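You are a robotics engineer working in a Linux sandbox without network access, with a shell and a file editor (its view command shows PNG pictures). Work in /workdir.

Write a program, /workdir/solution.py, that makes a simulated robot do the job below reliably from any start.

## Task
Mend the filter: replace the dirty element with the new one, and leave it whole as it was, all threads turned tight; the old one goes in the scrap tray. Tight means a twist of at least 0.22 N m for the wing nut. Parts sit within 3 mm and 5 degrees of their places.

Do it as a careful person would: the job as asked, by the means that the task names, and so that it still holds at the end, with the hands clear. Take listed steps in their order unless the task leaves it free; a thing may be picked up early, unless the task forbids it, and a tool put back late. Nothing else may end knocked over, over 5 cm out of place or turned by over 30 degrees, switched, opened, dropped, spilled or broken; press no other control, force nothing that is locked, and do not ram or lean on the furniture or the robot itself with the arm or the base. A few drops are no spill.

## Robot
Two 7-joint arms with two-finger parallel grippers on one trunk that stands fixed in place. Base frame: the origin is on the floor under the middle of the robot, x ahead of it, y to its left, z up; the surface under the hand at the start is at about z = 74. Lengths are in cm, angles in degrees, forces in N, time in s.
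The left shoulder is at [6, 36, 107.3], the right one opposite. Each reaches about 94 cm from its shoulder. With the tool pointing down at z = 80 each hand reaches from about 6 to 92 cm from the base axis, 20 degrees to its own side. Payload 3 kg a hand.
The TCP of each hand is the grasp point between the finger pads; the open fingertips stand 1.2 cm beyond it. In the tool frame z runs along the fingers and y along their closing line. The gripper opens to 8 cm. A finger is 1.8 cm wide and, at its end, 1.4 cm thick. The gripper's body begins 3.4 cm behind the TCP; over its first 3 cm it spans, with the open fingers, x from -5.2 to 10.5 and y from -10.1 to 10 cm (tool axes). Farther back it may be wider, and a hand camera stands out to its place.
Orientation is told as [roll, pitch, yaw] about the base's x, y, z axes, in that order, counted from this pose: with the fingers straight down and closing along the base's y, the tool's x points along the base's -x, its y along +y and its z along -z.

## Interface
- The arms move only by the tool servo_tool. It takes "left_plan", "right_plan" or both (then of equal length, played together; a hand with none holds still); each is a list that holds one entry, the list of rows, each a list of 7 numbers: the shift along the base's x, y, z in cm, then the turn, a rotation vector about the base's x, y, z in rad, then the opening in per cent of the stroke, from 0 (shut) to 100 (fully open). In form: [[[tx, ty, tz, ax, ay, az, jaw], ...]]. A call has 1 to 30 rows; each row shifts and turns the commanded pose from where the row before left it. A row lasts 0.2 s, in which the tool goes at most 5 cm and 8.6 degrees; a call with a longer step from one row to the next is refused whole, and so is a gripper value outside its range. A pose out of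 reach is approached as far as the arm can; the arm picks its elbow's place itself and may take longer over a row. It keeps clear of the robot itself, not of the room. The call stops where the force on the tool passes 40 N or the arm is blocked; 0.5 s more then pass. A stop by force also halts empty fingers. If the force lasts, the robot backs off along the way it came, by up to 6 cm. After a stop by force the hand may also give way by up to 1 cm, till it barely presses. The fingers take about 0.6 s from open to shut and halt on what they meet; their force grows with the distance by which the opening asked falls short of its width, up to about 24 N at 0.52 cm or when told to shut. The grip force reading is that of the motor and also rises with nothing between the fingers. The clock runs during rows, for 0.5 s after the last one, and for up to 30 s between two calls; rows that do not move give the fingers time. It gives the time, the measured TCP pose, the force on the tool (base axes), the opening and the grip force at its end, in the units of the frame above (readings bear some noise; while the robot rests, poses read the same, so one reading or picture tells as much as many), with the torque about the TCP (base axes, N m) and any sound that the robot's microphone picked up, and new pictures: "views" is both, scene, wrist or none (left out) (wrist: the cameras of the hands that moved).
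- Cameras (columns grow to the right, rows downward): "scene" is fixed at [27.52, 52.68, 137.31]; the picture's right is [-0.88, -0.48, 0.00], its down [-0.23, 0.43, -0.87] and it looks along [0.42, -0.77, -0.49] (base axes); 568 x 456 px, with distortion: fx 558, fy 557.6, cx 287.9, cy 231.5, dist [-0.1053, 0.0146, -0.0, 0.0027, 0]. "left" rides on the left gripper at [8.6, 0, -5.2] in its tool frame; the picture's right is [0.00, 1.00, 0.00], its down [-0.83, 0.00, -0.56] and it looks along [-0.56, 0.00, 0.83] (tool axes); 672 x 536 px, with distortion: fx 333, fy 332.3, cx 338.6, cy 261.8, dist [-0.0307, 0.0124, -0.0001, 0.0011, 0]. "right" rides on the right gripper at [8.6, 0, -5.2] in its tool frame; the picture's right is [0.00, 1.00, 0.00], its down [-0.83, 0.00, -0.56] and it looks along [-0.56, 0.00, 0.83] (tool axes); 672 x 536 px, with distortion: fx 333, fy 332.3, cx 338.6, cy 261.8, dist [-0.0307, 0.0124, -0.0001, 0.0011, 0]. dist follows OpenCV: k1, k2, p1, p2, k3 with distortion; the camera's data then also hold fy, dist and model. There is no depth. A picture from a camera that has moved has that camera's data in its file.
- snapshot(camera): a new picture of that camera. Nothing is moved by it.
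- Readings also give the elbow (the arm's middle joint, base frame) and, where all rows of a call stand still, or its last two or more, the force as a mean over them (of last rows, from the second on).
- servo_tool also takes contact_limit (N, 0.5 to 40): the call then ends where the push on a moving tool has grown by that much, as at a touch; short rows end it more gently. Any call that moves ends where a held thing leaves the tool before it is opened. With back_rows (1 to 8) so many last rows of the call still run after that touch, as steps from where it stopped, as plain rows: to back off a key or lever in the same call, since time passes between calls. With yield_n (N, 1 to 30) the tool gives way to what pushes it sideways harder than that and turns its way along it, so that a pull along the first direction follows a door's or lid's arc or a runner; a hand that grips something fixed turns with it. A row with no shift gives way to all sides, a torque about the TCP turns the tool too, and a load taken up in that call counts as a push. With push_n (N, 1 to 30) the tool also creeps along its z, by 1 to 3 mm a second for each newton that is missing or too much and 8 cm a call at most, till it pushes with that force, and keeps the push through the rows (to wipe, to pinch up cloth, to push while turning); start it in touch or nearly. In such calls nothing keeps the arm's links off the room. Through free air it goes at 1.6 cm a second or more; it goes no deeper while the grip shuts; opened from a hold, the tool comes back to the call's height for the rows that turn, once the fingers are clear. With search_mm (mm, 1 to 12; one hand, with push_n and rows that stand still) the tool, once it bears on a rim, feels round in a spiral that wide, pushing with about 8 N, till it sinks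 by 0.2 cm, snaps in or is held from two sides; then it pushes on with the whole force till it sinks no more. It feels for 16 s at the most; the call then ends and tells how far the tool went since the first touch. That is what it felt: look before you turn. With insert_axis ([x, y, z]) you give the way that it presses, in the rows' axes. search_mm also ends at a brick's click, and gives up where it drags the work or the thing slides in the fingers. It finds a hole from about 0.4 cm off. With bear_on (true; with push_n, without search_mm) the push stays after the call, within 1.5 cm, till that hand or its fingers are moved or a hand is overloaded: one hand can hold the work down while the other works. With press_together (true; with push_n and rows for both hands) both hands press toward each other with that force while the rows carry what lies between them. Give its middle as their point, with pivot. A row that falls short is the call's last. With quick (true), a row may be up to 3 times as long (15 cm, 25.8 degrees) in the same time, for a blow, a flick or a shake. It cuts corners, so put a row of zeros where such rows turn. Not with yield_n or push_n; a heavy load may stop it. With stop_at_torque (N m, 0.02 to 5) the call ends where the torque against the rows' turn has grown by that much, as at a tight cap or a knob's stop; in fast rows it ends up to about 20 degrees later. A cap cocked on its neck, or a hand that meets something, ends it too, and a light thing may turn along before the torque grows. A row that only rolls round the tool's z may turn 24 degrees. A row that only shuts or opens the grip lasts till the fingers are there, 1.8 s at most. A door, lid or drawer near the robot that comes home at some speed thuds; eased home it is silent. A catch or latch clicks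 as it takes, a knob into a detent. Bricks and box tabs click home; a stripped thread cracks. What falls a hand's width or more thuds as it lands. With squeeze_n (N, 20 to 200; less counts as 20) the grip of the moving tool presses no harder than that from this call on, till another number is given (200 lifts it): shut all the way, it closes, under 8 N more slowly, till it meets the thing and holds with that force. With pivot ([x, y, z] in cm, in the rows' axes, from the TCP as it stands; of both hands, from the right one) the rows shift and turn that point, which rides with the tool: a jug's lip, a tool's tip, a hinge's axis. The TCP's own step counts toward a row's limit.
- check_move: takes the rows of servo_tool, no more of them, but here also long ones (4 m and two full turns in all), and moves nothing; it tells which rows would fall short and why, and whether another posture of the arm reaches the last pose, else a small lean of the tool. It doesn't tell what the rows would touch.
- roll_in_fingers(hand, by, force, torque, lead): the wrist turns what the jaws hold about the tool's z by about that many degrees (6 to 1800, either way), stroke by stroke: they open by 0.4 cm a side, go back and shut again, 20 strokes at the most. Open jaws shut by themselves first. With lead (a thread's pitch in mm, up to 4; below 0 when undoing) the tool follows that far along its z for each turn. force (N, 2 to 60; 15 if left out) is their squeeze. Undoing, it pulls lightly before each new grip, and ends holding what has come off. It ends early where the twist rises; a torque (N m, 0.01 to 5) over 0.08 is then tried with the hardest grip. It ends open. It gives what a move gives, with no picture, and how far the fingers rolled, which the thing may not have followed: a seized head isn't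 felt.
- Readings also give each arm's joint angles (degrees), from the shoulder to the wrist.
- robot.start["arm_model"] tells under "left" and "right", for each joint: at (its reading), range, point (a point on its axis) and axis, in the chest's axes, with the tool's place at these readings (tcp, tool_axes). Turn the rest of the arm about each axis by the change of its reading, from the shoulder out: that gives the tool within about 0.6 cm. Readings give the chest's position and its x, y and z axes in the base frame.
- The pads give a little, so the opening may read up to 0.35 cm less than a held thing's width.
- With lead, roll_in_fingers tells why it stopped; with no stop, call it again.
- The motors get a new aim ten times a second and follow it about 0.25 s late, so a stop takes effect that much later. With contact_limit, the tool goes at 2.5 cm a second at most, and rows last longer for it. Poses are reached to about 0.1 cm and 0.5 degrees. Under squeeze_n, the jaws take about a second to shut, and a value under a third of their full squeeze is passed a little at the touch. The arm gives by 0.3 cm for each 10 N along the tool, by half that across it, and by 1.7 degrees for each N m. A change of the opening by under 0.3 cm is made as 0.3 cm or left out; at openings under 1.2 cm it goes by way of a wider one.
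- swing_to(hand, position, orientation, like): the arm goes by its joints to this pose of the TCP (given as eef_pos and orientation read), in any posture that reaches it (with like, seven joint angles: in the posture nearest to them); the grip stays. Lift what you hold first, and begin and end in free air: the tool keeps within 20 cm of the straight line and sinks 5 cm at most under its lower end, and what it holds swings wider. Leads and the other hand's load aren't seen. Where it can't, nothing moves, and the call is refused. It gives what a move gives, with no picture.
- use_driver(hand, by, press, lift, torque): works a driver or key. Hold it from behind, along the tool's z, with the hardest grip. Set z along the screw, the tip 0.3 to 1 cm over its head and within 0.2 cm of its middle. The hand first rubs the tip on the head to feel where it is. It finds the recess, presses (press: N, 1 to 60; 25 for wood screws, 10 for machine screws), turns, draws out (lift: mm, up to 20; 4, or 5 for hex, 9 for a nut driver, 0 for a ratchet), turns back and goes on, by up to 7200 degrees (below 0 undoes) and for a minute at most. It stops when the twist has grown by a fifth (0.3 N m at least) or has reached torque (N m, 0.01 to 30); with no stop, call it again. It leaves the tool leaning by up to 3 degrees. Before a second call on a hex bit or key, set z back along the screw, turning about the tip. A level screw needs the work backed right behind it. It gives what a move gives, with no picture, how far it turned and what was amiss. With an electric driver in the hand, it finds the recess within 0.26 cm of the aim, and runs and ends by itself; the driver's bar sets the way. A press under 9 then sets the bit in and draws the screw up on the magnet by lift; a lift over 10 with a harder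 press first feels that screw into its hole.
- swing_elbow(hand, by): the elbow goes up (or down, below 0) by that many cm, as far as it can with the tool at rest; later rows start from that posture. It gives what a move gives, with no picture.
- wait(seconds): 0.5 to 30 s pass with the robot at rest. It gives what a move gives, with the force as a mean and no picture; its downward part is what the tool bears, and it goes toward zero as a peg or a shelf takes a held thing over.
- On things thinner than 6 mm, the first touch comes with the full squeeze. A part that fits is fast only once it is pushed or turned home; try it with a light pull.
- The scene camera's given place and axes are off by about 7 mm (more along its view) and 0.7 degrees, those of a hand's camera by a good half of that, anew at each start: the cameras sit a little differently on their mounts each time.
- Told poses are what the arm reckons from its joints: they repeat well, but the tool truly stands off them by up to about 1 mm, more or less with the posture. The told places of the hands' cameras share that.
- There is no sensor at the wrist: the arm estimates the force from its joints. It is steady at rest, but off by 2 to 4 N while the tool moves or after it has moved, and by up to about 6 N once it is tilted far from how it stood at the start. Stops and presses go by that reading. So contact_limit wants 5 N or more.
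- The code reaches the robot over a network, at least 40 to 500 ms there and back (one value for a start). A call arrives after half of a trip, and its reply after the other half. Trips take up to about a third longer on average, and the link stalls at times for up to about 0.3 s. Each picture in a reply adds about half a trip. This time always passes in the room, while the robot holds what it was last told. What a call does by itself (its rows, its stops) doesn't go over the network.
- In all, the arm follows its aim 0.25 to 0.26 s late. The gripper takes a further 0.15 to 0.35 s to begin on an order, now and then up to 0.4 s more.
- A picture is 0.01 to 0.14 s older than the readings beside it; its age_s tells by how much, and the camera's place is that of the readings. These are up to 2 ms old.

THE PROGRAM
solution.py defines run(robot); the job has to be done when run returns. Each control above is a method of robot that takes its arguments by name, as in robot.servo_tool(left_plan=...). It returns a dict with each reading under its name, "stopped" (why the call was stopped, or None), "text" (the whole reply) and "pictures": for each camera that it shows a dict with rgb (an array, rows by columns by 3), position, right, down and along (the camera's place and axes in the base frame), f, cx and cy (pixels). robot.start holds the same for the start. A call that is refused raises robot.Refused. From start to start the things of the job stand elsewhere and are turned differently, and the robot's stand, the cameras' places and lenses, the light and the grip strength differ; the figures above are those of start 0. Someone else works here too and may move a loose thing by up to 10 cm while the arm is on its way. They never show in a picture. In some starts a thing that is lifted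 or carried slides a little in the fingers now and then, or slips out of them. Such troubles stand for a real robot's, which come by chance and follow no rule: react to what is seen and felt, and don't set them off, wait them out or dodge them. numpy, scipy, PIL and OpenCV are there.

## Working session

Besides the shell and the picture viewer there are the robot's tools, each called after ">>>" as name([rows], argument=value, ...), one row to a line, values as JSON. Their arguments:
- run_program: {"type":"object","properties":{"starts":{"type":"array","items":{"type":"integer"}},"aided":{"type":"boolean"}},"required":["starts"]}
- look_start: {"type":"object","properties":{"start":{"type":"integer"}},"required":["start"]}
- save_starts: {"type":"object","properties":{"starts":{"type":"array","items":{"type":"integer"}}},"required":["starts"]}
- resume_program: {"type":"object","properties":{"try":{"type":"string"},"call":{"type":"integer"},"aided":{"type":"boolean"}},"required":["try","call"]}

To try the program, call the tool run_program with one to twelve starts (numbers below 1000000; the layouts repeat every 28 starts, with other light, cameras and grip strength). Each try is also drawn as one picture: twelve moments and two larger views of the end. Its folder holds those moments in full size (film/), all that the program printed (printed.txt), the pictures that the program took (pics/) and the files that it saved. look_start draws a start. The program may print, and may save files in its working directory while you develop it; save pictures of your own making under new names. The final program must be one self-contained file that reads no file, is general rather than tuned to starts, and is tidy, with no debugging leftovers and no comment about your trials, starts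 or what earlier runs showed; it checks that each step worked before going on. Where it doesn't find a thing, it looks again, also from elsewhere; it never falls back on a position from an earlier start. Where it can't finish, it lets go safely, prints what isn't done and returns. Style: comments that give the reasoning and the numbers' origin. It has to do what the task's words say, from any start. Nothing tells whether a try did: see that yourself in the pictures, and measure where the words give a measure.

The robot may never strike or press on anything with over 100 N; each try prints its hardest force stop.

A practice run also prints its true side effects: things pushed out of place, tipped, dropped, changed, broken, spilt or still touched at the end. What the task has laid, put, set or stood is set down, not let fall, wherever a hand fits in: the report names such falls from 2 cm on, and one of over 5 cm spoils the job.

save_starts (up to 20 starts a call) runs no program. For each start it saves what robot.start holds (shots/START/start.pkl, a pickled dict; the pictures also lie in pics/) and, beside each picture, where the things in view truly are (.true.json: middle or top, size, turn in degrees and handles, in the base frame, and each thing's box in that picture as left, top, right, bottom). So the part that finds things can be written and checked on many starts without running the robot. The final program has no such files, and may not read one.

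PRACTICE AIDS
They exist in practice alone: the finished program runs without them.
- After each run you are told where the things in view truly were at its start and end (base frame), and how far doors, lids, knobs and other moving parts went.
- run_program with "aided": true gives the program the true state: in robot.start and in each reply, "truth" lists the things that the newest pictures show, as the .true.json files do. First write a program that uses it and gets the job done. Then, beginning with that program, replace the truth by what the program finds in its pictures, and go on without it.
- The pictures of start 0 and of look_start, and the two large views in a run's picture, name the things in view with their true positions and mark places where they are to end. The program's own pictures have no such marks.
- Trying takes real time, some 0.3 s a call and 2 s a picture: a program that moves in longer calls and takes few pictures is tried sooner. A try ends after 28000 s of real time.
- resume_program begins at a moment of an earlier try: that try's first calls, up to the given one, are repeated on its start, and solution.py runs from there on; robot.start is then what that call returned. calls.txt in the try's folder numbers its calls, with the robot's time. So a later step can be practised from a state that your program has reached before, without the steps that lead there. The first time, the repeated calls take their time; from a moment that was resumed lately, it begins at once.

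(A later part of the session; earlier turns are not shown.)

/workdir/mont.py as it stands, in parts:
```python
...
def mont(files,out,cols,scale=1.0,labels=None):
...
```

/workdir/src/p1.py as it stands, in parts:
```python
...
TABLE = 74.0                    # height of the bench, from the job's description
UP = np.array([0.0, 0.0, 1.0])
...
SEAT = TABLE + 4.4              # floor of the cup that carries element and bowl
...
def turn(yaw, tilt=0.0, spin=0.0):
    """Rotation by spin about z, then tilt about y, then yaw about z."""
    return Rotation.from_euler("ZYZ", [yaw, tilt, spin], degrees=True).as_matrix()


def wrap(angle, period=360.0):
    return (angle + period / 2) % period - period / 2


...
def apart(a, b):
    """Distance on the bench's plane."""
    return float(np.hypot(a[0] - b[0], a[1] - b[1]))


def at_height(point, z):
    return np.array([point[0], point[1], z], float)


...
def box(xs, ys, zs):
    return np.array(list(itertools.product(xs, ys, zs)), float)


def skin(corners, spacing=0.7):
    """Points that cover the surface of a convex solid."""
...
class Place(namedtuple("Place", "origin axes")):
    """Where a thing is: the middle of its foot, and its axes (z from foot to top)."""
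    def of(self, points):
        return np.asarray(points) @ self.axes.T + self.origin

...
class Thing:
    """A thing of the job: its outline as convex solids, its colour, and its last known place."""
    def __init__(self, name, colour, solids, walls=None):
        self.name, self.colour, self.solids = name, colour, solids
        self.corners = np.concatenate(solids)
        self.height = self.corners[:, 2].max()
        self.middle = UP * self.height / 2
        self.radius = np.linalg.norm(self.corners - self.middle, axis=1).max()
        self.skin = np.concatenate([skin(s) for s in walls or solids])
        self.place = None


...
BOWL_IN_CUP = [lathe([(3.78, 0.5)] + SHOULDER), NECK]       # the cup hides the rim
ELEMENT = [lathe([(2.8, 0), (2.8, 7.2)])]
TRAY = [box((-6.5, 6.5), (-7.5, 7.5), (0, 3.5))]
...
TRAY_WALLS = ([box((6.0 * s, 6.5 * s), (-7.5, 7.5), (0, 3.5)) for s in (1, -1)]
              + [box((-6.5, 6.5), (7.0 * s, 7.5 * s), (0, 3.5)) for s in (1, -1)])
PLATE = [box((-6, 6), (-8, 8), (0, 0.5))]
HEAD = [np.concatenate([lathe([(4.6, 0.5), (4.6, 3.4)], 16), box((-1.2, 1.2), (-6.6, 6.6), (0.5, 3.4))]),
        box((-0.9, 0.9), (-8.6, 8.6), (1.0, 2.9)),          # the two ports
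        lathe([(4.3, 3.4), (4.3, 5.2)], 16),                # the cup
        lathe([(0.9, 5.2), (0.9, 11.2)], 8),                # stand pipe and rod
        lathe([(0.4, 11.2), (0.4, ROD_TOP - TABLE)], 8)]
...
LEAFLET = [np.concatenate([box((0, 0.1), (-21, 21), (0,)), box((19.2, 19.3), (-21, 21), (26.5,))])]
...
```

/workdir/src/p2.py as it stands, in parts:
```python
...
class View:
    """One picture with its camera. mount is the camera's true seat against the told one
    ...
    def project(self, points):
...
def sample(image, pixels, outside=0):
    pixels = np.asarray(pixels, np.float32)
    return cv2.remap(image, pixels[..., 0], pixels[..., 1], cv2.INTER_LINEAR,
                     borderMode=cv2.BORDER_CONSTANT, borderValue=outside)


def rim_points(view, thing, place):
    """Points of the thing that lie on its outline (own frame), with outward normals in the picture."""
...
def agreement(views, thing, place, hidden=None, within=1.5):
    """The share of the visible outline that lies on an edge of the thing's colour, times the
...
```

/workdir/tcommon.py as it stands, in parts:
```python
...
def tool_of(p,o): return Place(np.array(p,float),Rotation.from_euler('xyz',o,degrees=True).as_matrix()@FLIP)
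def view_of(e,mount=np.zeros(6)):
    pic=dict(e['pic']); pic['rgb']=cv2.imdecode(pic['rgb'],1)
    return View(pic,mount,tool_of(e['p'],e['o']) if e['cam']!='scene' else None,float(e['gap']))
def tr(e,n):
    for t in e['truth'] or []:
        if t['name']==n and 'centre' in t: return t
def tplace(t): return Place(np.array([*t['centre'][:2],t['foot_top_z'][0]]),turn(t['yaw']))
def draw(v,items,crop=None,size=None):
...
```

```bash
cd /workdir && cat lib1.py && cat e8.py
```

```text
import numpy as np, cv2, json, pickle
from scipy.spatial.transform import Rotation as Rot
np.set_printoptions(precision=2,suppress=True)
def rot_of(o): return Rot.from_euler('xyz',o,degrees=True)
LOG=[]
class Hand:
    def __init__(s,robot,side,st):
        s.r=robot; s.side=side; s.st=st; s.jaw=100; s.sync(); s.sg=1 if side=='left' else -1
        s.sh=np.array([6,36*s.sg])
    def g(s,k): return np.array(s.st['last'][s.side+'_'+k])
    def sync(s):
        s.p=s.g('eef_pos'); s.R=rot_of(s.g('orientation'))
    def rep(s,tag=''):
        r=s.st['last']
        print(tag,s.side[0],'t',r['t'],'p',s.g('eef_pos'),'o',s.g('orientation'),'F',s.g('ft_force'),'gap',s.g('finger_gap'),s.g('grip_force'))
    def rows(s,rows,**k):
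        r=s.r.servo_tool(**{s.side+'_plan':[[[float(x) for x in w] for w in rows]]},**k); s.st['last']=r
        ex=[l for l in r['text'].split('\n') if not l.startswith(('left_','right_','chest','t:')) and 'joints allow' not in l and 'as much as was asked' not in l]
        if ex: print('   !!',r['t'],ex)
        return r
    def go(s,p=None,o=None,jaw=None,step=4.,still=0,turn=0.14,**k):
        if jaw is not None: s.jaw=jaw
        p=s.p if p is None else np.array(p,float); R=s.R if o is None else rot_of(o)
        d=p-s.p; w=(R*s.R.inv()).as_rotvec()
        n=max(1,int(np.ceil(np.linalg.norm(d)/step)),int(np.ceil(np.linalg.norm(w)/turn)))
        f=np.arange(n+1)[:,None]/n
        D=np.diff(np.round(f*d,2),axis=0); W=np.diff(np.round(f*w,3),axis=0)
        rows=[[*a,*b,s.jaw] for a,b in zip(D,W)]+[[0]*6+[s.jaw]]*still
        while rows:
            r=s.rows(rows[:30],**k); rows=rows[30:]
            if r['stopped']: break
        s.p=p; s.R=R
        if r['stopped']: s.sync()
        return r
    def look(s,tag,cam=None):
        cam=cam or s.side
        r=s.r.snapshot(camera=cam)
        pic=dict(r['pictures'][cam]); pic['rgb']=cv2.imencode('.png',pic['rgb'])[1]
        LOG.append(dict(tag=tag,cam=cam,side=s.side,pic=pic,truth=r.get('truth'),p=s.g('eef_pos'),o=s.g('orientation'),gap=s.g('finger_gap')))
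        return r
def truth(r,name):
    for t in r.get('truth') or []:
        if t['name']==name and 'centre' in t: return t
def run(robot):
    try: main(robot)
    finally: pickle.dump(LOG,open('log.pkl','wb'))
def main(robot):
    st={'last':robot.start}
    L=Hand(robot,'left',st); R=Hand(robot,'right',st)
    known={t['name']:t for t in robot.start['truth'] if 'centre' in t}
    def look(h,tag,held=None):
        r=h.look(tag)
        for t in r['truth']:
            if 'centre' not in t: continue
            o=known.get(t['name'])
            if t['name']==held:
                print('      held',tag,np.array(t['centre'])-h.g('eef_pos'),'yaw',round(t['yaw']-h.g('orientation')[2]),'tilt',t['tilt'],'gap',h.g('finger_gap'))
            elif o and np.linalg.norm(np.subtract(o['centre'],t['centre']))>0.35: print('   MOVED',tag,st['last']['t'],t['name'],o['centre'],o['yaw'],'->',t['centre'],t['yaw'],t['tilt'])
            known[t['name']]=t
    c=np.array(known['wing nut']['centre'][:2])
    H,O=(R,L) if np.linalg.norm(c-R.sh)<76 else (L,R)
    def park(h):
        h.go([*h.p[:2],max(h.p[2],104)]); h.go([42,50*h.sg,108],o=[0,0,0])
    park(O)
    H.go([c[0]-8,c[1],110]); look(H,'over')
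    for y in (-90,0,90):
        H.go([*c,95],o=[0,0,y]); look(H,'cal')
    H.go(o=[0,0,0]);H.go(o=[0,0,-90],jaw=70); print(H.g('joint angles'))
    z=89.75
    H.go([*c,z]); look(H,'at nut'); H.go(jaw=0); look(H,'grip nut','wing nut')
    for k in range(16):
        z+=0.0625
        H.rows([[0,0,0.01*(i<6+(k%4==0)),0,0,0.393,0] for i in range(8)]); H.p[2]=z; H.R=rot_of([0,0,90])
        if k>8:
            z0=H.g('eef_pos')[2]
            H.go([*c,z+0.4])
            if H.g('eef_pos')[2]>z0+0.25: print('free after',k+1); break
            H.go([*c,z])
        H.rows([[0]*6+[75]]+[[0,0,0,0,0,-0.393,75]]*8+[[0]*6+[75],[0]*7]); H.R=rot_of([0,0,-90])
    print(H.g('joint angles'))
    def spot(h,avoid):
        best=None
        for x in np.arange(30,72,2.):
            for y in np.arange(-45,45,2.):
                q=np.array([x,y])
                if x>c[0]-5 or x<c[0]-20 or np.linalg.norm(q-h.sh)>72 or np.linalg.norm(q-h.sh)<35: continue
                d=min(np.linalg.norm(q-np.array(a[:2]))-a[2] for a in avoid)
                sc=min(d,12)-0.1*np.linalg.norm(q-c)
                if best is None or sc>best[0]: best=(sc,q)
        return best[1]
    def carry(h,name,zl,q,zp,yaw=None):
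        look(h,'gripped',name)
        r=h.go([*h.p[:2],zl],step=2); look(h,'lifted',name)
        if not r['stopped']:
            r=h.go([*q,zl],step=2.5,o=None if yaw is None else [0,0,yaw]); look(h,'carried',name)
        if not r['stopped']:
            r=h.go([*q,zp-0.5],step=0.5,contact_limit=7); look(h,'set',name)
            if abs(h.p[2]-zp)>0.25: h.rep('SET HEIGHT OFF %.2f'%(h.p[2]-zp))
        ok=h.g('finger_gap')>1
        if not ok: h.rep('LOST'); st['last']=robot.wait(seconds=2); h.look('lost','scene')
        h.go(jaw=100); h.go([*h.p[:2],100]); look(h,'left')
        return ok
    def pick(h,name,dz,yaw=0):
        for i in range(4):
            t=known[name]
            if t['tilt']>10: print('TOPPLED',t); return False
            if name=='wing nut': yaw=(t['yaw']+90)%180-90
            h.go([*t['centre'][:2],100],o=[0,0,yaw],jaw=100); look(h,'high')
            if known[name]['centre']!=t['centre']: continue
            h.go([*t['centre'][:2],t['foot_top_z'][1]+5]); look(h,'hover')
            if known[name]['centre']!=t['centre']: h.go([*h.p[:2],100]); continue
            h.go([*t['centre'][:2],t['foot_top_z'][1]+dz],contact_limit=8); look(h,'at')
            if known[name]['centre']!=t['centre']: h.go([*h.p[:2],100]); continue
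            h.go(jaw=0,still=1); return True
    def xfer(h,name,dz,zl,q,zp,yaw=0,yaw2=None):
        for i in range(3):
            print(name,'->',q)
            if not pick(h,name,dz,yaw): return False
            if carry(h,name,zl,q,zp,yaw2): return True
    av=[[*c,9],[*known['scrap tray']['centre'][:2],10],[*known['new element']['centre'][:2],5]]
    q=spot(H,av); av.append([*q,3]); print('nut ->',q)
    carry(H,'wing nut',96,q,75.55,0)
    q=spot(H,av); av.append([*q,6])
    if not xfer(H,'filter bowl',-0.1,101,q,83.7): return
    q=np.array(known['scrap tray']['centre'][:2])
    if H is L: q=q+[-2,2.5]
    if not xfer(H,'dirty element',0.55,99,q,82.15): return
    e=np.array(known['new element']['centre'][:2])
    d=e-c; yaw=0
    if np.linalg.norm(d)<17: yaw=np.degrees(np.arctan2(-d[1],-d[0]))
    E=H
    if np.linalg.norm(e-H.sh)>75:
        park(H)
        if np.linalg.norm(c-O.sh)<76: E=O
        else:
            xfer(O,'new element',0.55,86,e+[-10,0],81.75); park(O)
    if not xfer(E,'new element',0.55,99,c,86.15,yaw): return
    if E is O: park(O)
    if not xfer(H,'filter bowl',-0.1,101,c,88.1): return
    xfer(H,'wing nut',-0.85,96,c,90.5,yaw2=-90)
```

```bash
cd /workdir && python3 mont.py v/a.png 3 0.8 start0/pics/000_scene.png start0/pics/000_left.png start0/pics/000_right.png && ls shots/0 shots/0/pics && cat shots/0/pics/000_left.true.json | head -c 3500; cat mont.py; cat vis0.py | head -80
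```

```text
shots/0:
pics
start.pkl

shots/0/pics:
000_left.json
000_left.png
000_left.true.json
000_right.json
000_right.png
000_right.true.json
000_scene.json
000_scene.png
000_scene.true.json
{"time_s": 0.0, "things": [{"name": "new element", "centre": [73.6, 8.5, 77.6], "size": [5.7, 5.7, 7.2], "yaw": 89.0, "tilt": 0, "foot_top_z": [74.0, 81.2], "box": [237, 162, 290, 224]}, {"name": "filter bowl", "centre": [72.0, -10.0, 83.3], "size": [7.6, 7.6, 9.8], "yaw": -90.0, "tilt": 0, "foot_top_z": [78.4, 88.2], "box": [46, 156, 148, 239]}, {"name": "wing nut", "centre": [72.0, -10.0, 89.4], "size": [4.8, 1.9, 2.4], "yaw": -90.0, "tilt": 0, "foot_top_z": [88.2, 90.6], "box": [31, 211, 84, 233]}, {"name": "scrap tray", "top": [67.0, -33.0, 74.4], "size": [14.0, 12.0], "yaw": -90.0}, {"name": "scrap tray", "centre": [67.0, -33.0, 75.7], "size": [15.0, 13.0, 3.5], "yaw": -90.0, "tilt": 0, "foot_top_z": [74.0, 77.5], "box": [-7, 112, 32, 193]}]}import sys,cv2,numpy as np
def mont(files,out,cols,scale=1.0,labels=None):
    ims=[cv2.imread(f) if isinstance(f,str) else f for f in files]
    h=max(i.shape[0] for i in ims); w=max(i.shape[1] for i in ims)
    rows=(len(ims)+cols-1)//cols
    M=np.zeros((rows*h,cols*w,3),np.uint8)
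    for k,i in enumerate(ims):
        r,c=divmod(k,cols); M[r*h:r*h+i.shape[0],c*w:c*w+i.shape[1]]=i
        lab=labels[k] if labels else (files[k][-28:] if isinstance(files[k],str) else str(k))
        cv2.putText(M,lab,(c*w+4,r*h+int(16/scale)),0,0.5/scale,(0,255,255),max(1,int(1/scale)))
    M=cv2.resize(M,None,fx=scale,fy=scale,interpolation=cv2.INTER_AREA if scale<1 else cv2.INTER_CUBIC)
    cv2.imwrite(out,M)
if __name__=='__main__':
    mont(sys.argv[4:],sys.argv[1],int(sys.argv[2]),float(sys.argv[3]))
import numpy as np, cv2, pickle, glob
from scipy.spatial.transform import Rotation as Rot
def lathe(profile,n=48):
    a=np.arange(n)*2*np.pi/n
    return np.array([[r*np.cos(t),r*np.sin(t),z] for r,z in profile for t in a])
def wing(s,W=[(0.9,0.2),(1.6,0.5),(2.3,1.3),(2.4,2.0),(2.15,2.4),(1.55,2.3),(0.9,1.35)],t=0.21):
    return np.array([[s*x,y,z] for x,z in W for y in(-t,t)])
SH={'filter bowl':[lathe([(3.65,0),(3.65,6.8),(3.4,7.5),(2.8,8.0),(1.5,8.4)]),lathe([(1.5,8.3),(1.5,9.8)])],
 'wing nut':[lathe([(0.93,0),(0.93,1.4)],24),wing(1),wing(-1)],
 'new element':[lathe([(2.8,0),(2.8,7.2)])],'dirty element':[lathe([(2.8,0),(2.8,7.2)])]}
class View:
    def __init__(s,pic):
        s.rgb=pic['rgb'] if pic['rgb'].ndim==3 else cv2.imdecode(pic['rgb'],1)
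        s.R0=np.array([pic['right'],pic['down'],pic['along']],float).T; s.p0=np.array(pic['position'],float)
        s.f=np.array([pic['f'],pic['fy']]); s.c=np.array([pic['cx'],pic['cy']]); s.d=np.array(pic['dist'],float)
        s.set(np.zeros(6))
    def set(s,m): s.R=s.R0@Rot.from_rotvec(m[3:]).as_matrix(); s.p=s.p0+s.R0@m[:3]
    def project(s,P):
        q=(P-s.p)@s.R; z=np.maximum(q[...,2],0.3); x=q[...,0]/z; y=q[...,1]/z; r2=np.minimum(x*x+y*y,2.0)
        k1,k2,p1,p2,k3=s.d; k=1+r2*(k1+r2*(k2+r2*k3))
        return np.stack([x*k+2*p1*x*y+p2*(r2+2*x*x),y*k+p1*(r2+2*y*y)+2*p2*x*y],-1)*s.f+s.c
    def mask(s,parts,p,R):
        m=np.zeros(s.rgb.shape[:2],np.uint8)
        for P in parts:
            cv2.fillConvexPoly(m,cv2.convexHull(np.round(s.project(P@R.T+p)*16).astype(np.int32)),1,shift=4)
        return m
def tpose(t):
    return np.array([*t['centre'][:2],t['foot_top_z'][0]]),Rot.from_euler('z',t['yaw'],degrees=True).as_matrix()
def tr(e,n):
    for t in e['truth'] or []:
        if t['name']==n and 'centre' in t: return t
```

View /workdir/v/a.png

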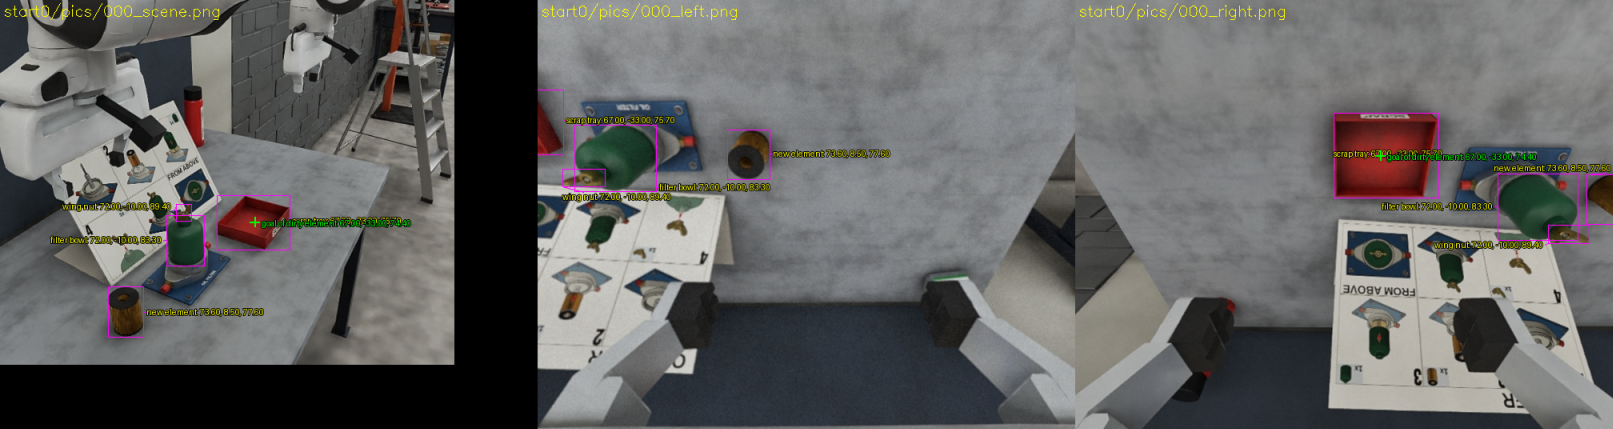

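```bash
cd /workdir && cat > t_env.py <<'E'
exec(open('tcommon.py').read())
A=[]
for k in range(40):
    s=pickle.load(open(f'shots/{k}/start.pkl','rb'))
    A.append([*s['left_eef_pos'],*s['left_orientation'],*s['right_eef_pos'],*s['right_orientation'],*s['chest position']])
A=np.array(A); print(A.min(0)); print(A.max(0)); print(list(s.keys())); print(s['arm_model']['left'])
head=Thing('h','',HEAD+PLATE); tray=Thing('t','red',TRAY)
M=pickle.load(open('v/mounts.pkl','rb')); ims=[]
f='runs/010_start1/log.pkl'
L=pickle.load(open(f,'rb')); c=tr(L[1],'wing nut')['centre']; print([(i,e['tag']) for i,e in enumerate(L)])
for i in (0,2,14,17,18,21):
    e=L[i]; v=view_of(e,M[f])
    ims.append(draw(v,[(Thing('h','',[s]),Place(at_height(c,74),np.eye(3))) for s in HEAD+PLATE]+[(tray,Place(at_height(c,74)+[-5,-23,0],np.eye(3)))]))
mont(ims,'v/a.png',3)
E
python3 t_env.py
```

```text
[ 44.12  11.18 108.14  -0.1   -0.1   -0.1   44.82 -38.79 108.11  -0.1   -0.2   -0.1   -0.01  -0.02 107.28]
[ 64.93  33.77 118.97   0.1    0.1    0.2   64.47 -10.93 118.37   0.1    0.2    0.1    0.02   0.02 107.33]
['stopped', 'text', 't', 'left_eef_pos', 'left_orientation', 'left_ft_force', 'left_wrist_torque', 'left_finger_gap', 'left_grip_force', 'left_joint angles', 'left_elbow', 'right_eef_pos', 'right_orientation', 'right_ft_force', 'right_wrist_torque', 'right_finger_gap', 'right_grip_force', 'right_joint angles', 'right_elbow', 'chest position', 'chest axes', 'pictures', 'arm_model']
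{'at': [5.64, -7.63, 5.94, 118.2, 0.74, 69.35, 11.21], 'range': [[-164.0, 164.0], [-99.0, 99.0], [-164.0, 164.0], [6.0, 174.0], [-164.0, 164.0], [-33.0, 179.0], [-209.0, 119.0]], 'point': [[6.0, 36.0, 0.0], [6.0, 36.0, 0.0], [1.82, 36.41, 31.32], [9.83, 34.76, 32.41], [47.91, 27.08, 26.62], [47.91, 27.08, 26.62], [56.55, 25.38, 15.93]], 'axis': [[0.0, 0.0, -1.0], [0.0982, 0.9952, 0.0], [0.1322, -0.013, -0.9911], [0.1997, 0.9798, 0.0137], [-0.9181, 0.1822, 0.3519], [0.1952, 0.9808, 0.0016], [-0.0011, -0.0014, 1.0]], 'slides': [False, False, False, False, False, False, False], 'tcp': [56.57, 25.4, 5.93], 'tool_axes': [[-1.0, 0.0009, -0.0011], [0.0009, 1.0, 0.0014], [0.0011, 0.0014, -1.0]]}
[(0, 'over'), (1, 'cal'), (2, 'cal'), (3, 'cal'), (4, 'at nut'), (5, 'grip nut'), (6, 'gripped'), (7, 'lifted'), (8, 'carried'), (9, 'lost'), (10, 'left'), (11, 'high'), (12, 'hover'), (13, 'at'), (14, 'gripped'), (15, 'lifted'), (16, 'carried'), (17, 'set'), (18, 'left'), (19, 'high'), (20, 'hover'), (21, 'at'), (22, 'gripped'), (23, 'lifted'), (24, 'carried'), (25, 'set'), (26, 'left'), (27, 'high'), (28, 'hover'), (29, 'at'), (30, 'gripped'), (31, 'lifted'), (32, 'carried'), (33, 'set'), (34, 'left'), (35, 'high'), (36, 'hover'), (37, 'at'), (38, 'gripped'), (39, 'lifted'), (40, 'carried'), (41, 'set'), (42, 'left'), (43, 'high'), (44, 'hover'), (45, 'at'), (46, 'gripped'), (47, 'lifted'), (48, 'carried'), (49, 'set'), (50, 'left')]
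```

View /workdir/v/a.png

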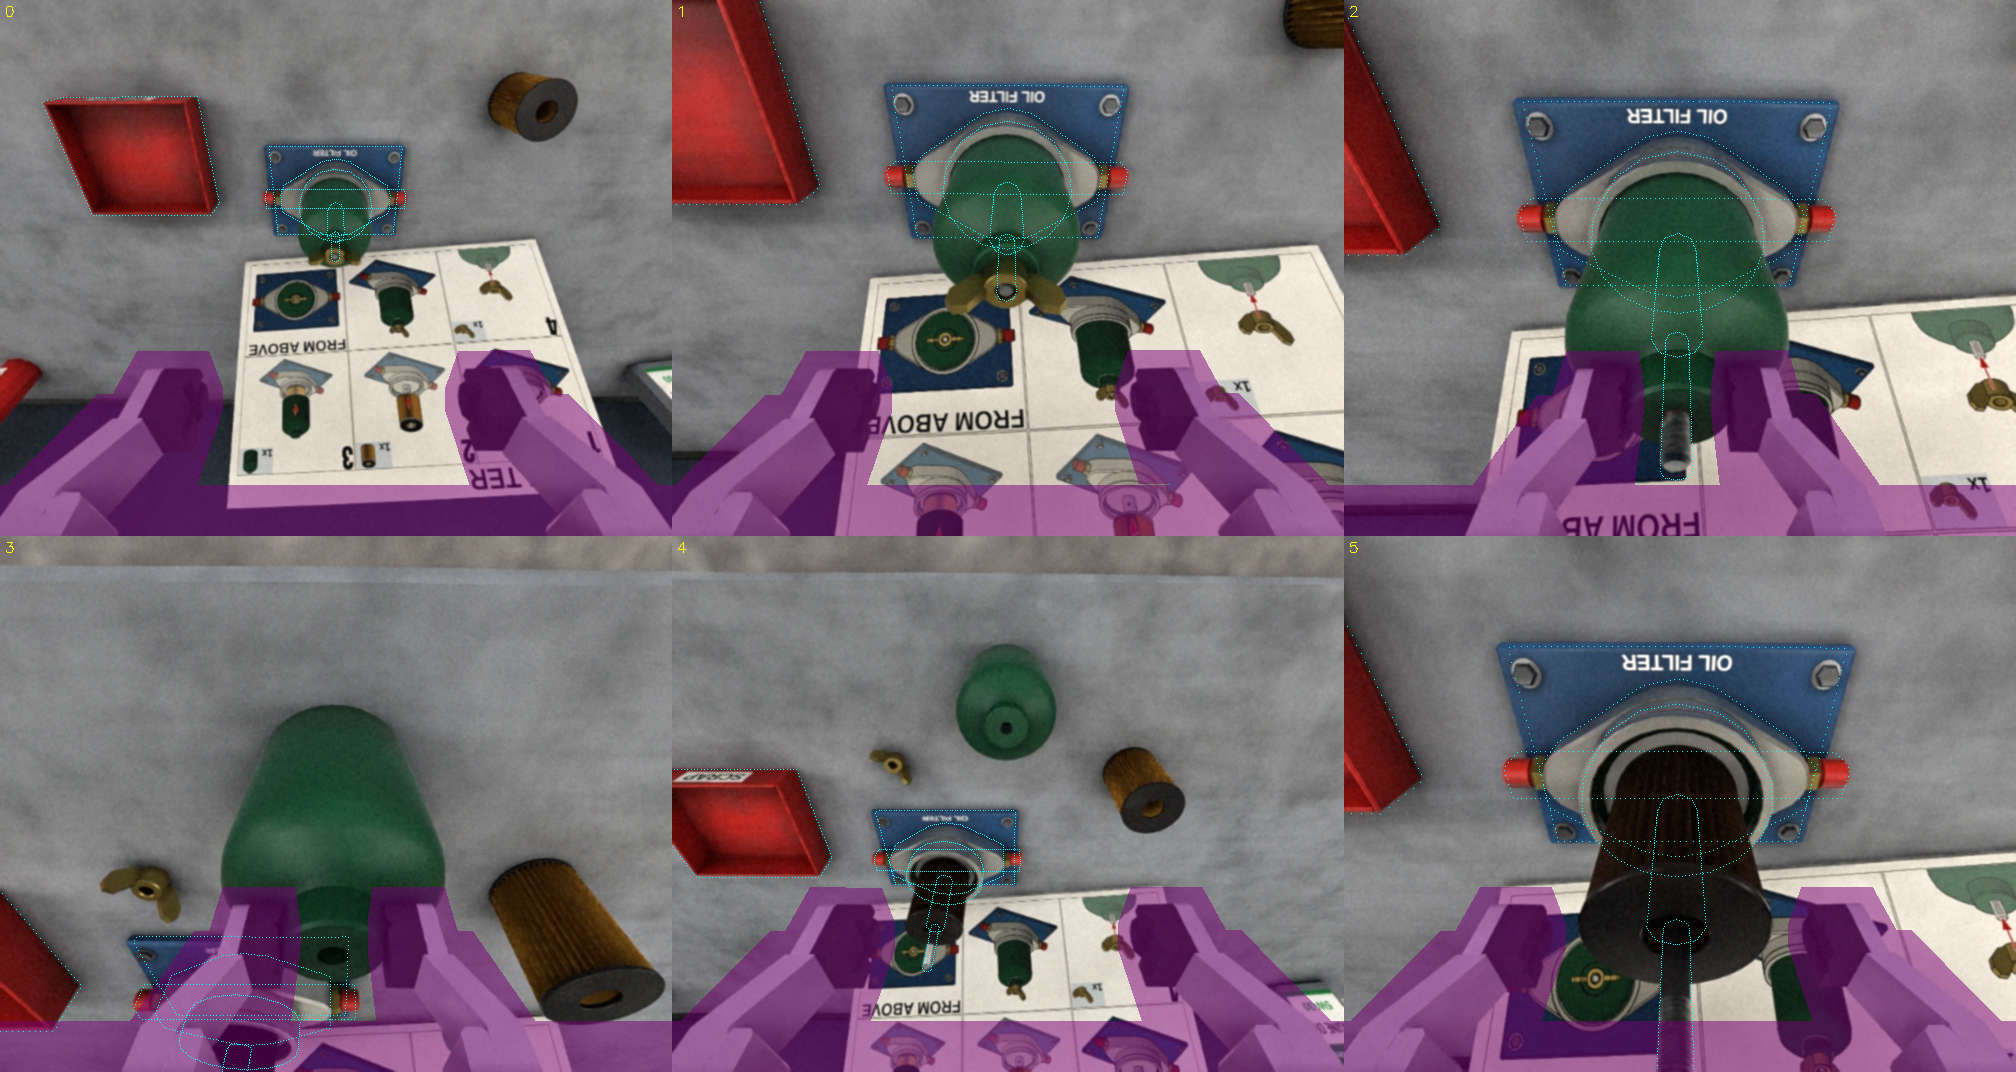

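```bash
cd /workdir
python3 - <<'E'
import re
s=open('src/p1.py').read()
s=s.replace('''        self.middle = UP * self.height / 2
        self.radius = np.linalg.norm(self.corners - self.middle, axis=1).max()
        self.skin = np.concatenate([skin(s) for s in walls or solids])
''','''        self.walls = walls or solids
        self.skin = np.concatenate([skin(s) for s in self.walls])
        self.middle = (self.corners.min(0) + self.corners.max(0)) * [0.5, 0.5, 0.46]    # all are foot-heavy
        self.radius = np.linalg.norm(self.corners - self.middle, axis=1).max()
''')
s=s.replace("PLATE = [box((-6, 6), (-8, 8), (0, 0.5))]","PLATE = [box((-6, 6), (-8, 8), (0, 0.8))]")
open('src/p1.py','w').write(s)
E
cat > src/p3.py <<'E'
def hidden_by(view, others, point):
    """What the hand and the things nearer than the point hide in this picture."""
    limit = np.linalg.norm(point - view.camera.origin)
    cover = np.zeros_like(view.blind)
    for other in others:
        nearer = [wall for wall in other.walls
                  if np.linalg.norm(other.place.of(wall.mean(0)) - view.camera.origin) < limit]
        cover |= view.outline(nearer, other.place)
    return view.blind | cv2.dilate(cover, np.ones((5, 5)))


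def patches(view, thing):
    """Patches of the thing's colour: the ray to each, and its width at a distance of one."""
    mask = ((view.mask(thing.colour) > 0.5) > view.blind).astype(np.uint8)
    mask = cv2.morphologyEx(mask, cv2.MORPH_CLOSE, np.ones((3, 3)))
    mask = cv2.morphologyEx(mask, cv2.MORPH_OPEN, np.ones((3, 3)))
    _, _, stats, middles = cv2.connectedComponentsWithStats(mask)
    found = []
    for area, middle in sorted(zip(stats[1:, 4], middles[1:].tolist()), reverse=True)[:20]:
        ray = view.ray(np.array(middle))
        found.append((ray, np.sqrt(area * (ray @ view.camera.axes[:, 2]) ** 3) / view.focal[0]))
    return found


def sightings(views, thing, floor):
    """Points where a patch has about the thing's size: where its ray comes down to the
    thing's height above the floor, or meets the ray of a patch in another picture."""
    seen = [[(view.camera.origin, *patch) for patch in patches(view, thing)] for view in views]
    points = []

    def sized(width, distance):
        return 0.4 < width * distance / thing.width < 1.5      # it may be half hidden

    for ones, others in itertools.combinations(seen, 2):
        for (a, u, width_a), (b, v, width_b) in itertools.product(ones, others):
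            s, t = np.linalg.lstsq(np.stack([u, -v], 1), b - a, rcond=None)[0]
            miss = np.linalg.norm(a + s * u - b - t * v)
            if sized(width_a, s) and sized(width_b, t) and miss < thing.width / 4:
                points.append((a + s * u + b + t * v) / 2)
    for a, u, width in itertools.chain(*seen):
        s = (floor + thing.middle[2] - a[2]) / min(u[2], -0.1)
        if sized(width, s):
            points.append(a + s * u)
    distinct = []
    for point in points:
        if point[2] > TABLE - 1 and all(np.linalg.norm(point - p) > thing.width / 5 for p in distinct):
            distinct.append(point)
    return distinct


def overlap(views, thing, place, hidden):
    """A quick measure of a guess: colour inside its outline against colour around it."""
    common = either = 0.0
    for view, cover in zip(views, hidden):
        outline = view.outline(thing.solids, place)
        x, y, w, h = cv2.boundingRect(outline)
        window = np.s_[max(y - h // 4, 0):y + h + h // 4:2, max(x - w // 4, 0):x + w + w // 4:2]
        seen = cover[window] == 0
        inside, colour = outline[window][seen], view.mask(thing.colour)[window][seen]
        common += (inside * colour).sum()
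        either += np.maximum(inside, colour).sum()
    return common / max(either, 10)


def search(views, thing, attitudes, freedom, others=(), floor=TABLE, allowed=lambda point: True):
    """The places that the pictures suggest for the thing, as (agreement, place), the best first."""
    guesses = []
    for point in filter(allowed, sightings(views, thing, floor)):
        hidden = [hidden_by(view, others, point) for view in views]
        places = [Place(point - axes @ thing.middle, axes) for axes in attitudes]
        rated = [(overlap(views, thing, place, hidden), place, hidden) for place in places]
        guesses += sorted(rated, key=first, reverse=True)[:5]
    found = []
    for _, place, hidden in sorted(guesses, key=first, reverse=True)[:12]:
        distance = np.linalg.norm(place.origin - views[0].camera.origin)
        reach = int(np.clip(0.25 * thing.width / distance * views[0].focal[0], 6, 40))
        place = fit(views, [thing], [place], freedom, (reach, reach, reach // 2 + 1, 4, 3, 3), hidden).places[0]
        found.append((agreement(views, thing, place, hidden), place))
    return sorted(found, key=first, reverse=True)


E
python3 - <<'E'
s=open('src/p1.py').read()
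s=s.replace('''        self.place = None
''','''        self.width = np.sqrt(ConvexHull(self.corners).area / 4)     # root of the mean outline's area
        self.place = None
''')
s=s.replace('''def wrap(angle''','''def first(items):
    return items[0]


def wrap(angle''')
open('src/p1.py','w').write(s)
E
cat > t_find.py <<'E'
exec(open('tcommon.py').read())
bowl=Thing('filter bowl','green',BOWL_IN_CUP); el=Thing('new element','fresh',ELEMENT); tray=Thing('scrap tray','red',TRAY,TRAY_WALLS); leaf=Thing('leaf','white',LEAFLET)
ims=[]; t0=time.time()
for k in range(40):
  s=pickle.load(open(f'shots/{k}/start.pkl','rb')); T={}
  for c in ('left','right','scene'):
    for t in json.load(open(f'shots/{k}/pics/000_{c}.true.json'))['things']:
        if 'centre' in t: T[t['name']]=t
  for c in ('left','right'):
    v=View(s['pictures'][c],np.zeros(6),tool_of(s[c+'_eef_pos'],s[c+'_orientation']))
    line=f'{k:2d}{c[0]} '; it=[]
    for th,att,fl in ((bowl,[np.eye(3)],SEAT),(el,[np.eye(3)],TABLE),(tray,[turn(y) for y in range(0,180,30)],TABLE),(leaf,[turn(y) for y in range(-30,31,15)],TABLE)):
        r=search([v],th,att,(3,3,1,.001,.001,30) if th is not leaf else (10,10,.5,.001,.001,30),floor=fl)
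        t=T.get(th.name); vis=0
        if t: P,N=rim_points(v,th,tplace(t)); vis=(sample(v.blind,v.project(tplace(t).of(P))[None],1)==0).mean()
        good=[a for a,p in r if t and apart(p.origin,t['centre'])<3]; bad=[a for a,p in r if not(t and apart(p.origin,t['centre'])<3)]
        line+=f'| v{vis:.1f} {max(good,default=0):.2f} {max(bad,default=0):.2f} '
        if r and r[0][0]>0.1: it.append((th,r[0][1]))
    print(line); ims.append(draw(v,it))
print(time.time()-t0); pickle.dump(ims,open('v/ims.pkl','wb'))
E
python3 t_find.py
```

```text
 0l | v1.0 0.78 0.03 | v1.0 0.89 0.24 | v0.2 0.00 0.00 | v0.0 0.00 0.65 
 0r | v1.0 0.74 0.05 | v0.4 0.18 0.13 | v1.0 0.80 0.00 | v0.0 0.00 0.49 
 1l | v1.0 0.76 0.03 | v1.0 0.91 0.32 | v0.3 0.00 0.07 | v0.0 0.00 0.27 
 1r | v1.0 0.78 0.03 | v0.4 0.95 0.00 | v1.0 0.80 0.00 | v0.0 0.00 0.50 
 2l | v1.0 0.75 0.09 | v1.0 0.90 0.16 | v0.5 0.98 0.23 | v0.0 0.00 0.31 
 2r | v1.0 0.77 0.02 | v0.4 0.93 0.00 | v1.0 0.80 0.00 | v0.0 0.00 0.44 
 3l | v1.0 0.73 0.05 | v1.0 0.89 0.24 | v0.5 0.99 0.28 | v0.0 0.00 0.43 
 3r | v1.0 0.76 0.09 | v0.1 0.00 0.00 | v1.0 0.90 0.00 | v0.0 0.00 0.50 
 4l | v1.0 0.76 0.07 | v1.0 0.92 0.04 | v0.1 0.00 0.00 | v0.0 0.00 0.49 
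 4r | v0.8 0.85 0.04 | v1.0 0.90 0.02 | v1.0 0.77 0.00 | v0.0 0.00 0.09 
 5l | v1.0 0.72 0.03 | v1.0 0.81 0.14 | v0.7 0.83 0.00 | v0.0 0.00 0.39 
 5r | v0.8 0.81 0.02 | v0.0 0.00 0.11 | v1.0 0.90 0.00 | v0.0 0.00 0.59 
 6l | v1.0 0.74 0.03 | v1.0 0.59 0.25 | v0.4 0.99 0.22 | v0.0 0.00 0.31 
 6r | v0.5 0.89 0.16 | v0.0 0.00 0.00 | v0.6 0.95 0.00 | v0.0 0.00 0.55 
 7l | v1.0 0.75 0.00 | v0.8 0.21 0.04 | v0.2 0.00 0.00 | v0.0 0.00 0.52 
 7r | v1.0 0.80 0.04 | v0.0 0.00 0.11 | v1.0 0.78 0.00 | v0.0 0.00 0.31 
 8l | v1.0 0.78 0.03 | v1.0 0.88 0.30 | v1.0 0.83 0.00 | v0.0 0.00 0.66 
 8r | v1.0 0.78 0.07 | v0.9 0.92 0.00 | v1.0 0.77 0.00 | v0.0 0.00 0.46 
 9l | v0.7 0.84 0.06 | v1.0 0.93 0.09 | v0.0 0.00 0.40 | v0.0 0.00 0.61 
 9r | v1.0 0.74 0.03 | v0.8 0.87 0.24 | v0.8 0.90 0.30 | v0.0 0.00 0.50 
10l | v1.0 0.73 0.06 | v1.0 0.89 0.21 | v0.4 0.79 0.15 | v0.0 0.00 0.55 
10r | v1.0 0.78 0.04 | v0.7 0.94 0.05 | v0.8 0.92 0.68 | v0.0 0.00 0.50 
11l | v1.0 0.72 0.04 | v1.0 0.58 0.12 | v0.1 0.00 0.15 | v0.0 0.00 0.46 
11r | v0.5 0.86 0.00 | v0.0 0.00 0.22 | v0.5 0.98 0.31 | v0.0 0.00 0.43 
12l | v0.7 0.83 0.06 | v0.0 0.00 0.20 | v0.0 0.00 0.19 | v0.0 0.00 0.58 
12r | v1.0 0.79 0.04 | v0.0 0.00 0.24 | v1.0 0.86 0.00 | v0.0 0.00 0.39 
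13l | v1.0 0.78 0.03 | v1.0 0.90 0.13 | v0.8 0.79 0.00 | v0.0 0.00 0.70 
13r | v1.0 0.79 0.08 | v1.0 0.91 0.00 | v1.0 0.82 0.00 | v0.0 0.00 0.42 
14l | v1.0 0.80 0.00 | v1.0 0.89 0.32 | v0.4 0.96 0.20 | v0.0 0.00 0.47 
14r | v1.0 0.82 0.05 | v1.0 0.91 0.19 | v1.0 0.78 0.00 | v0.0 0.00 0.45 
15l | v1.0 0.70 0.03 | v1.0 0.87 0.17 | v0.9 0.81 0.00 | v0.0 0.00 0.46 
15r | v1.0 0.80 0.05 | v0.0 0.00 0.22 | v0.7 0.97 0.13 | v0.0 0.00 0.44 
16l | v1.0 0.73 0.03 | v1.0 0.92 0.20 | v0.8 0.79 0.00 | v0.0 0.00 0.43 
16r | v1.0 0.76 0.17 | v0.0 0.00 0.14 | v1.0 0.95 0.00 | v0.0 0.00 0.48 
17l | v1.0 0.78 0.04 | v1.0 0.89 0.32 | v0.4 0.97 0.14 | v0.0 0.00 0.59 
17r | v1.0 0.74 0.02 | v0.0 0.00 0.58 | v0.7 0.97 0.09 | v0.0 0.00 0.53 
18l | v1.0 0.79 0.03 | v0.6 0.48 0.20 | v0.2 0.00 0.00 | v0.0 0.00 0.55 
18r | v1.0 0.80 0.07 | v0.3 0.15 0.00 | v1.0 0.86 0.00 | v0.0 0.00 0.65 
19l | v1.0 0.74 0.16 | v1.0 0.90 0.31 | v0.1 0.00 0.07 | v0.0 0.00 0.29 
19r | v1.0 0.75 0.02 | v0.6 0.90 0.15 | v1.0 0.82 0.04 | v0.0 0.00 0.57 
20l | v1.0 0.75 0.04 | v1.0 0.91 0.17 | v0.2 0.00 0.19 | v0.0 0.00 0.50 
20r | v0.8 0.76 0.04 | v0.3 0.95 0.44 | v0.5 0.96 0.11 | v0.0 0.00 0.64 
21l | v1.0 0.78 0.14 | v1.0 0.91 0.13 | v0.4 0.97 0.16 | v0.0 0.00 0.33 
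21r | v1.0 0.78 0.05 | v0.2 0.00 0.01 | v1.0 0.81 0.00 | v0.0 0.00 0.44 
22l | v1.0 0.81 0.13 | v1.0 0.90 0.14 | v0.9 0.81 0.00 | v0.0 0.00 0.70 
22r | v1.0 0.82 0.09 | v0.0 0.00 0.00 | v1.0 0.77 0.00 | v0.0 0.00 0.65 
23l | v1.0 0.79 0.00 | v1.0 0.90 0.31 | v0.8 0.79 0.00 | v0.0 0.00 0.54 
23r | v1.0 0.76 0.04 | v0.4 0.93 0.06 | v1.0 0.90 0.00 | v0.0 0.00 0.40 
24l | v1.0 0.81 0.05 | v1.0 0.89 0.13 | v0.6 0.89 0.00 | v0.0 0.00 0.39 
24r | v1.0 0.80 0.02 | v0.0 0.00 0.06 | v1.0 0.81 0.00 | v0.0 0.00 0.35 
25l | v1.0 0.68 0.04 | v1.0 0.50 0.12 | v0.5 0.99 0.29 | v0.0 0.00 0.61 
25r | v1.0 0.78 0.10 | v1.0 0.92 0.06 | v1.0 0.81 0.00 | v0.0 0.00 0.71 
26l | v1.0 0.79 0.07 | v1.0 0.90 0.28 | v0.5 0.94 0.10 | v0.0 0.00 0.54 
26r | v1.0 0.81 0.24 | v0.5 0.95 0.00 | v1.0 0.80 0.00 | v0.0 0.00 0.45 
27l | v1.0 0.69 0.06 | v0.5 0.00 0.08 | v0.6 0.82 0.00 | v0.0 0.00 0.43 
27r | v1.0 0.70 0.03 | v0.0 0.00 0.13 | v0.5 0.94 0.07 | v0.0 0.00 0.34 
28l | v1.0 0.77 0.04 | v1.0 0.87 0.34 | v0.7 0.80 0.00 | v0.0 0.00 0.32 
28r | v0.8 0.91 0.07 | v1.0 0.89 0.16 | v1.0 0.77 0.00 | v0.0 0.00 0.53 
29l | v1.0 0.76 0.04 | v1.0 0.88 0.33 | v1.0 0.82 0.12 | v0.0 0.00 0.59 
29r | v1.0 0.72 0.04 | v0.0 0.00 0.23 | v1.0 0.80 0.00 | v0.0 0.00 0.38 
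30l | v1.0 0.71 0.17 | v1.0 0.80 0.33 | v0.4 0.99 0.17 | v0.0 0.00 0.27 
30r | v1.0 0.73 0.06 | v0.7 0.89 0.25 | v1.0 0.89 0.49 | v0.0 0.00 0.40 
31l | v1.0 0.78 0.00 | v1.0 0.91 0.29 | v0.4 0.98 0.15 | v0.0 0.00 0.47 
31r | v1.0 0.78 0.05 | v1.0 0.93 0.08 | v1.0 0.84 0.00 | v0.0 0.00 0.58 
32l | v0.7 0.87 0.02 | v1.0 0.92 0.29 | v0.0 0.00 0.00 | v0.0 0.00 0.68 
32r | v0.9 0.90 0.04 | v1.0 0.93 0.06 | v1.0 0.79 0.00 | v0.0 0.00 0.12 
33l | v1.0 0.75 0.05 | v0.1 0.00 0.16 | v0.4 0.97 0.12 | v0.0 0.00 0.39 
33r | v1.0 0.79 0.04 | v0.6 0.78 0.00 | v1.0 0.83 0.00 | v0.0 0.00 0.59 
34l | v0.8 0.81 0.05 | v1.0 0.77 0.26 | v0.0 0.00 0.00 | v0.0 0.00 0.33 
34r | v1.0 0.81 0.00 | v0.1 0.00 0.14 | v1.0 0.88 0.00 | v0.0 0.00 0.56 
35l | v1.0 0.75 0.04 | v1.0 0.85 0.42 | v0.6 0.84 0.00 | v0.0 0.00 0.45 
35r | v1.0 0.73 0.05 | v0.0 0.00 0.32 | v1.0 0.89 0.27 | v0.0 0.00 0.26 
36l | v1.0 0.82 0.04 | v1.0 0.89 0.23 | v1.0 0.83 0.13 | v0.0 0.00 0.68 
36r | v1.0 0.79 0.05 | v1.0 0.93 0.12 | v1.0 0.80 0.00 | v0.0 0.00 0.38 
37l | v1.0 0.74 0.04 | v1.0 0.91 0.33 | v0.0 0.00 0.05 | v0.0 0.00 0.64 
37r | v1.0 0.77 0.04 | v1.0 0.91 0.19 | v1.0 0.92 0.13 | v0.0 0.00 0.39 
38l | v1.0 0.76 0.03 | v1.0 0.91 0.07 | v0.2 0.00 0.07 | v0.0 0.00 0.54 
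38r | v1.0 0.76 0.04 | v1.0 0.93 0.28 | v1.0 0.89 0.52 | v0.0 0.00 0.39 
39l | v1.0 0.78 0.09 | v1.0 0.83 0.15 | v0.1 0.00 0.00 | v0.0 0.00 0.43 
39r | v1.0 0.74 0.03 | v0.2 0.00 0.64 | v0.7 0.94 0.37 | v0.0 0.00 0.48 
21.86035394668579
```

```bash
cd /workdir && python3 - <<'E'
import pickle
from mont import mont
ims=pickle.load(open('v/ims.pkl','rb'))
L='6l 7l 11l 25l 17r 39r 35l 10r 4r 32r 1l 30l'.split()
mont([ims[int(x[:-1])*2+(x[-1]=='r')] for x in L],'v/a.png',4,0.72,L)
E
```

```text
(no output)
```

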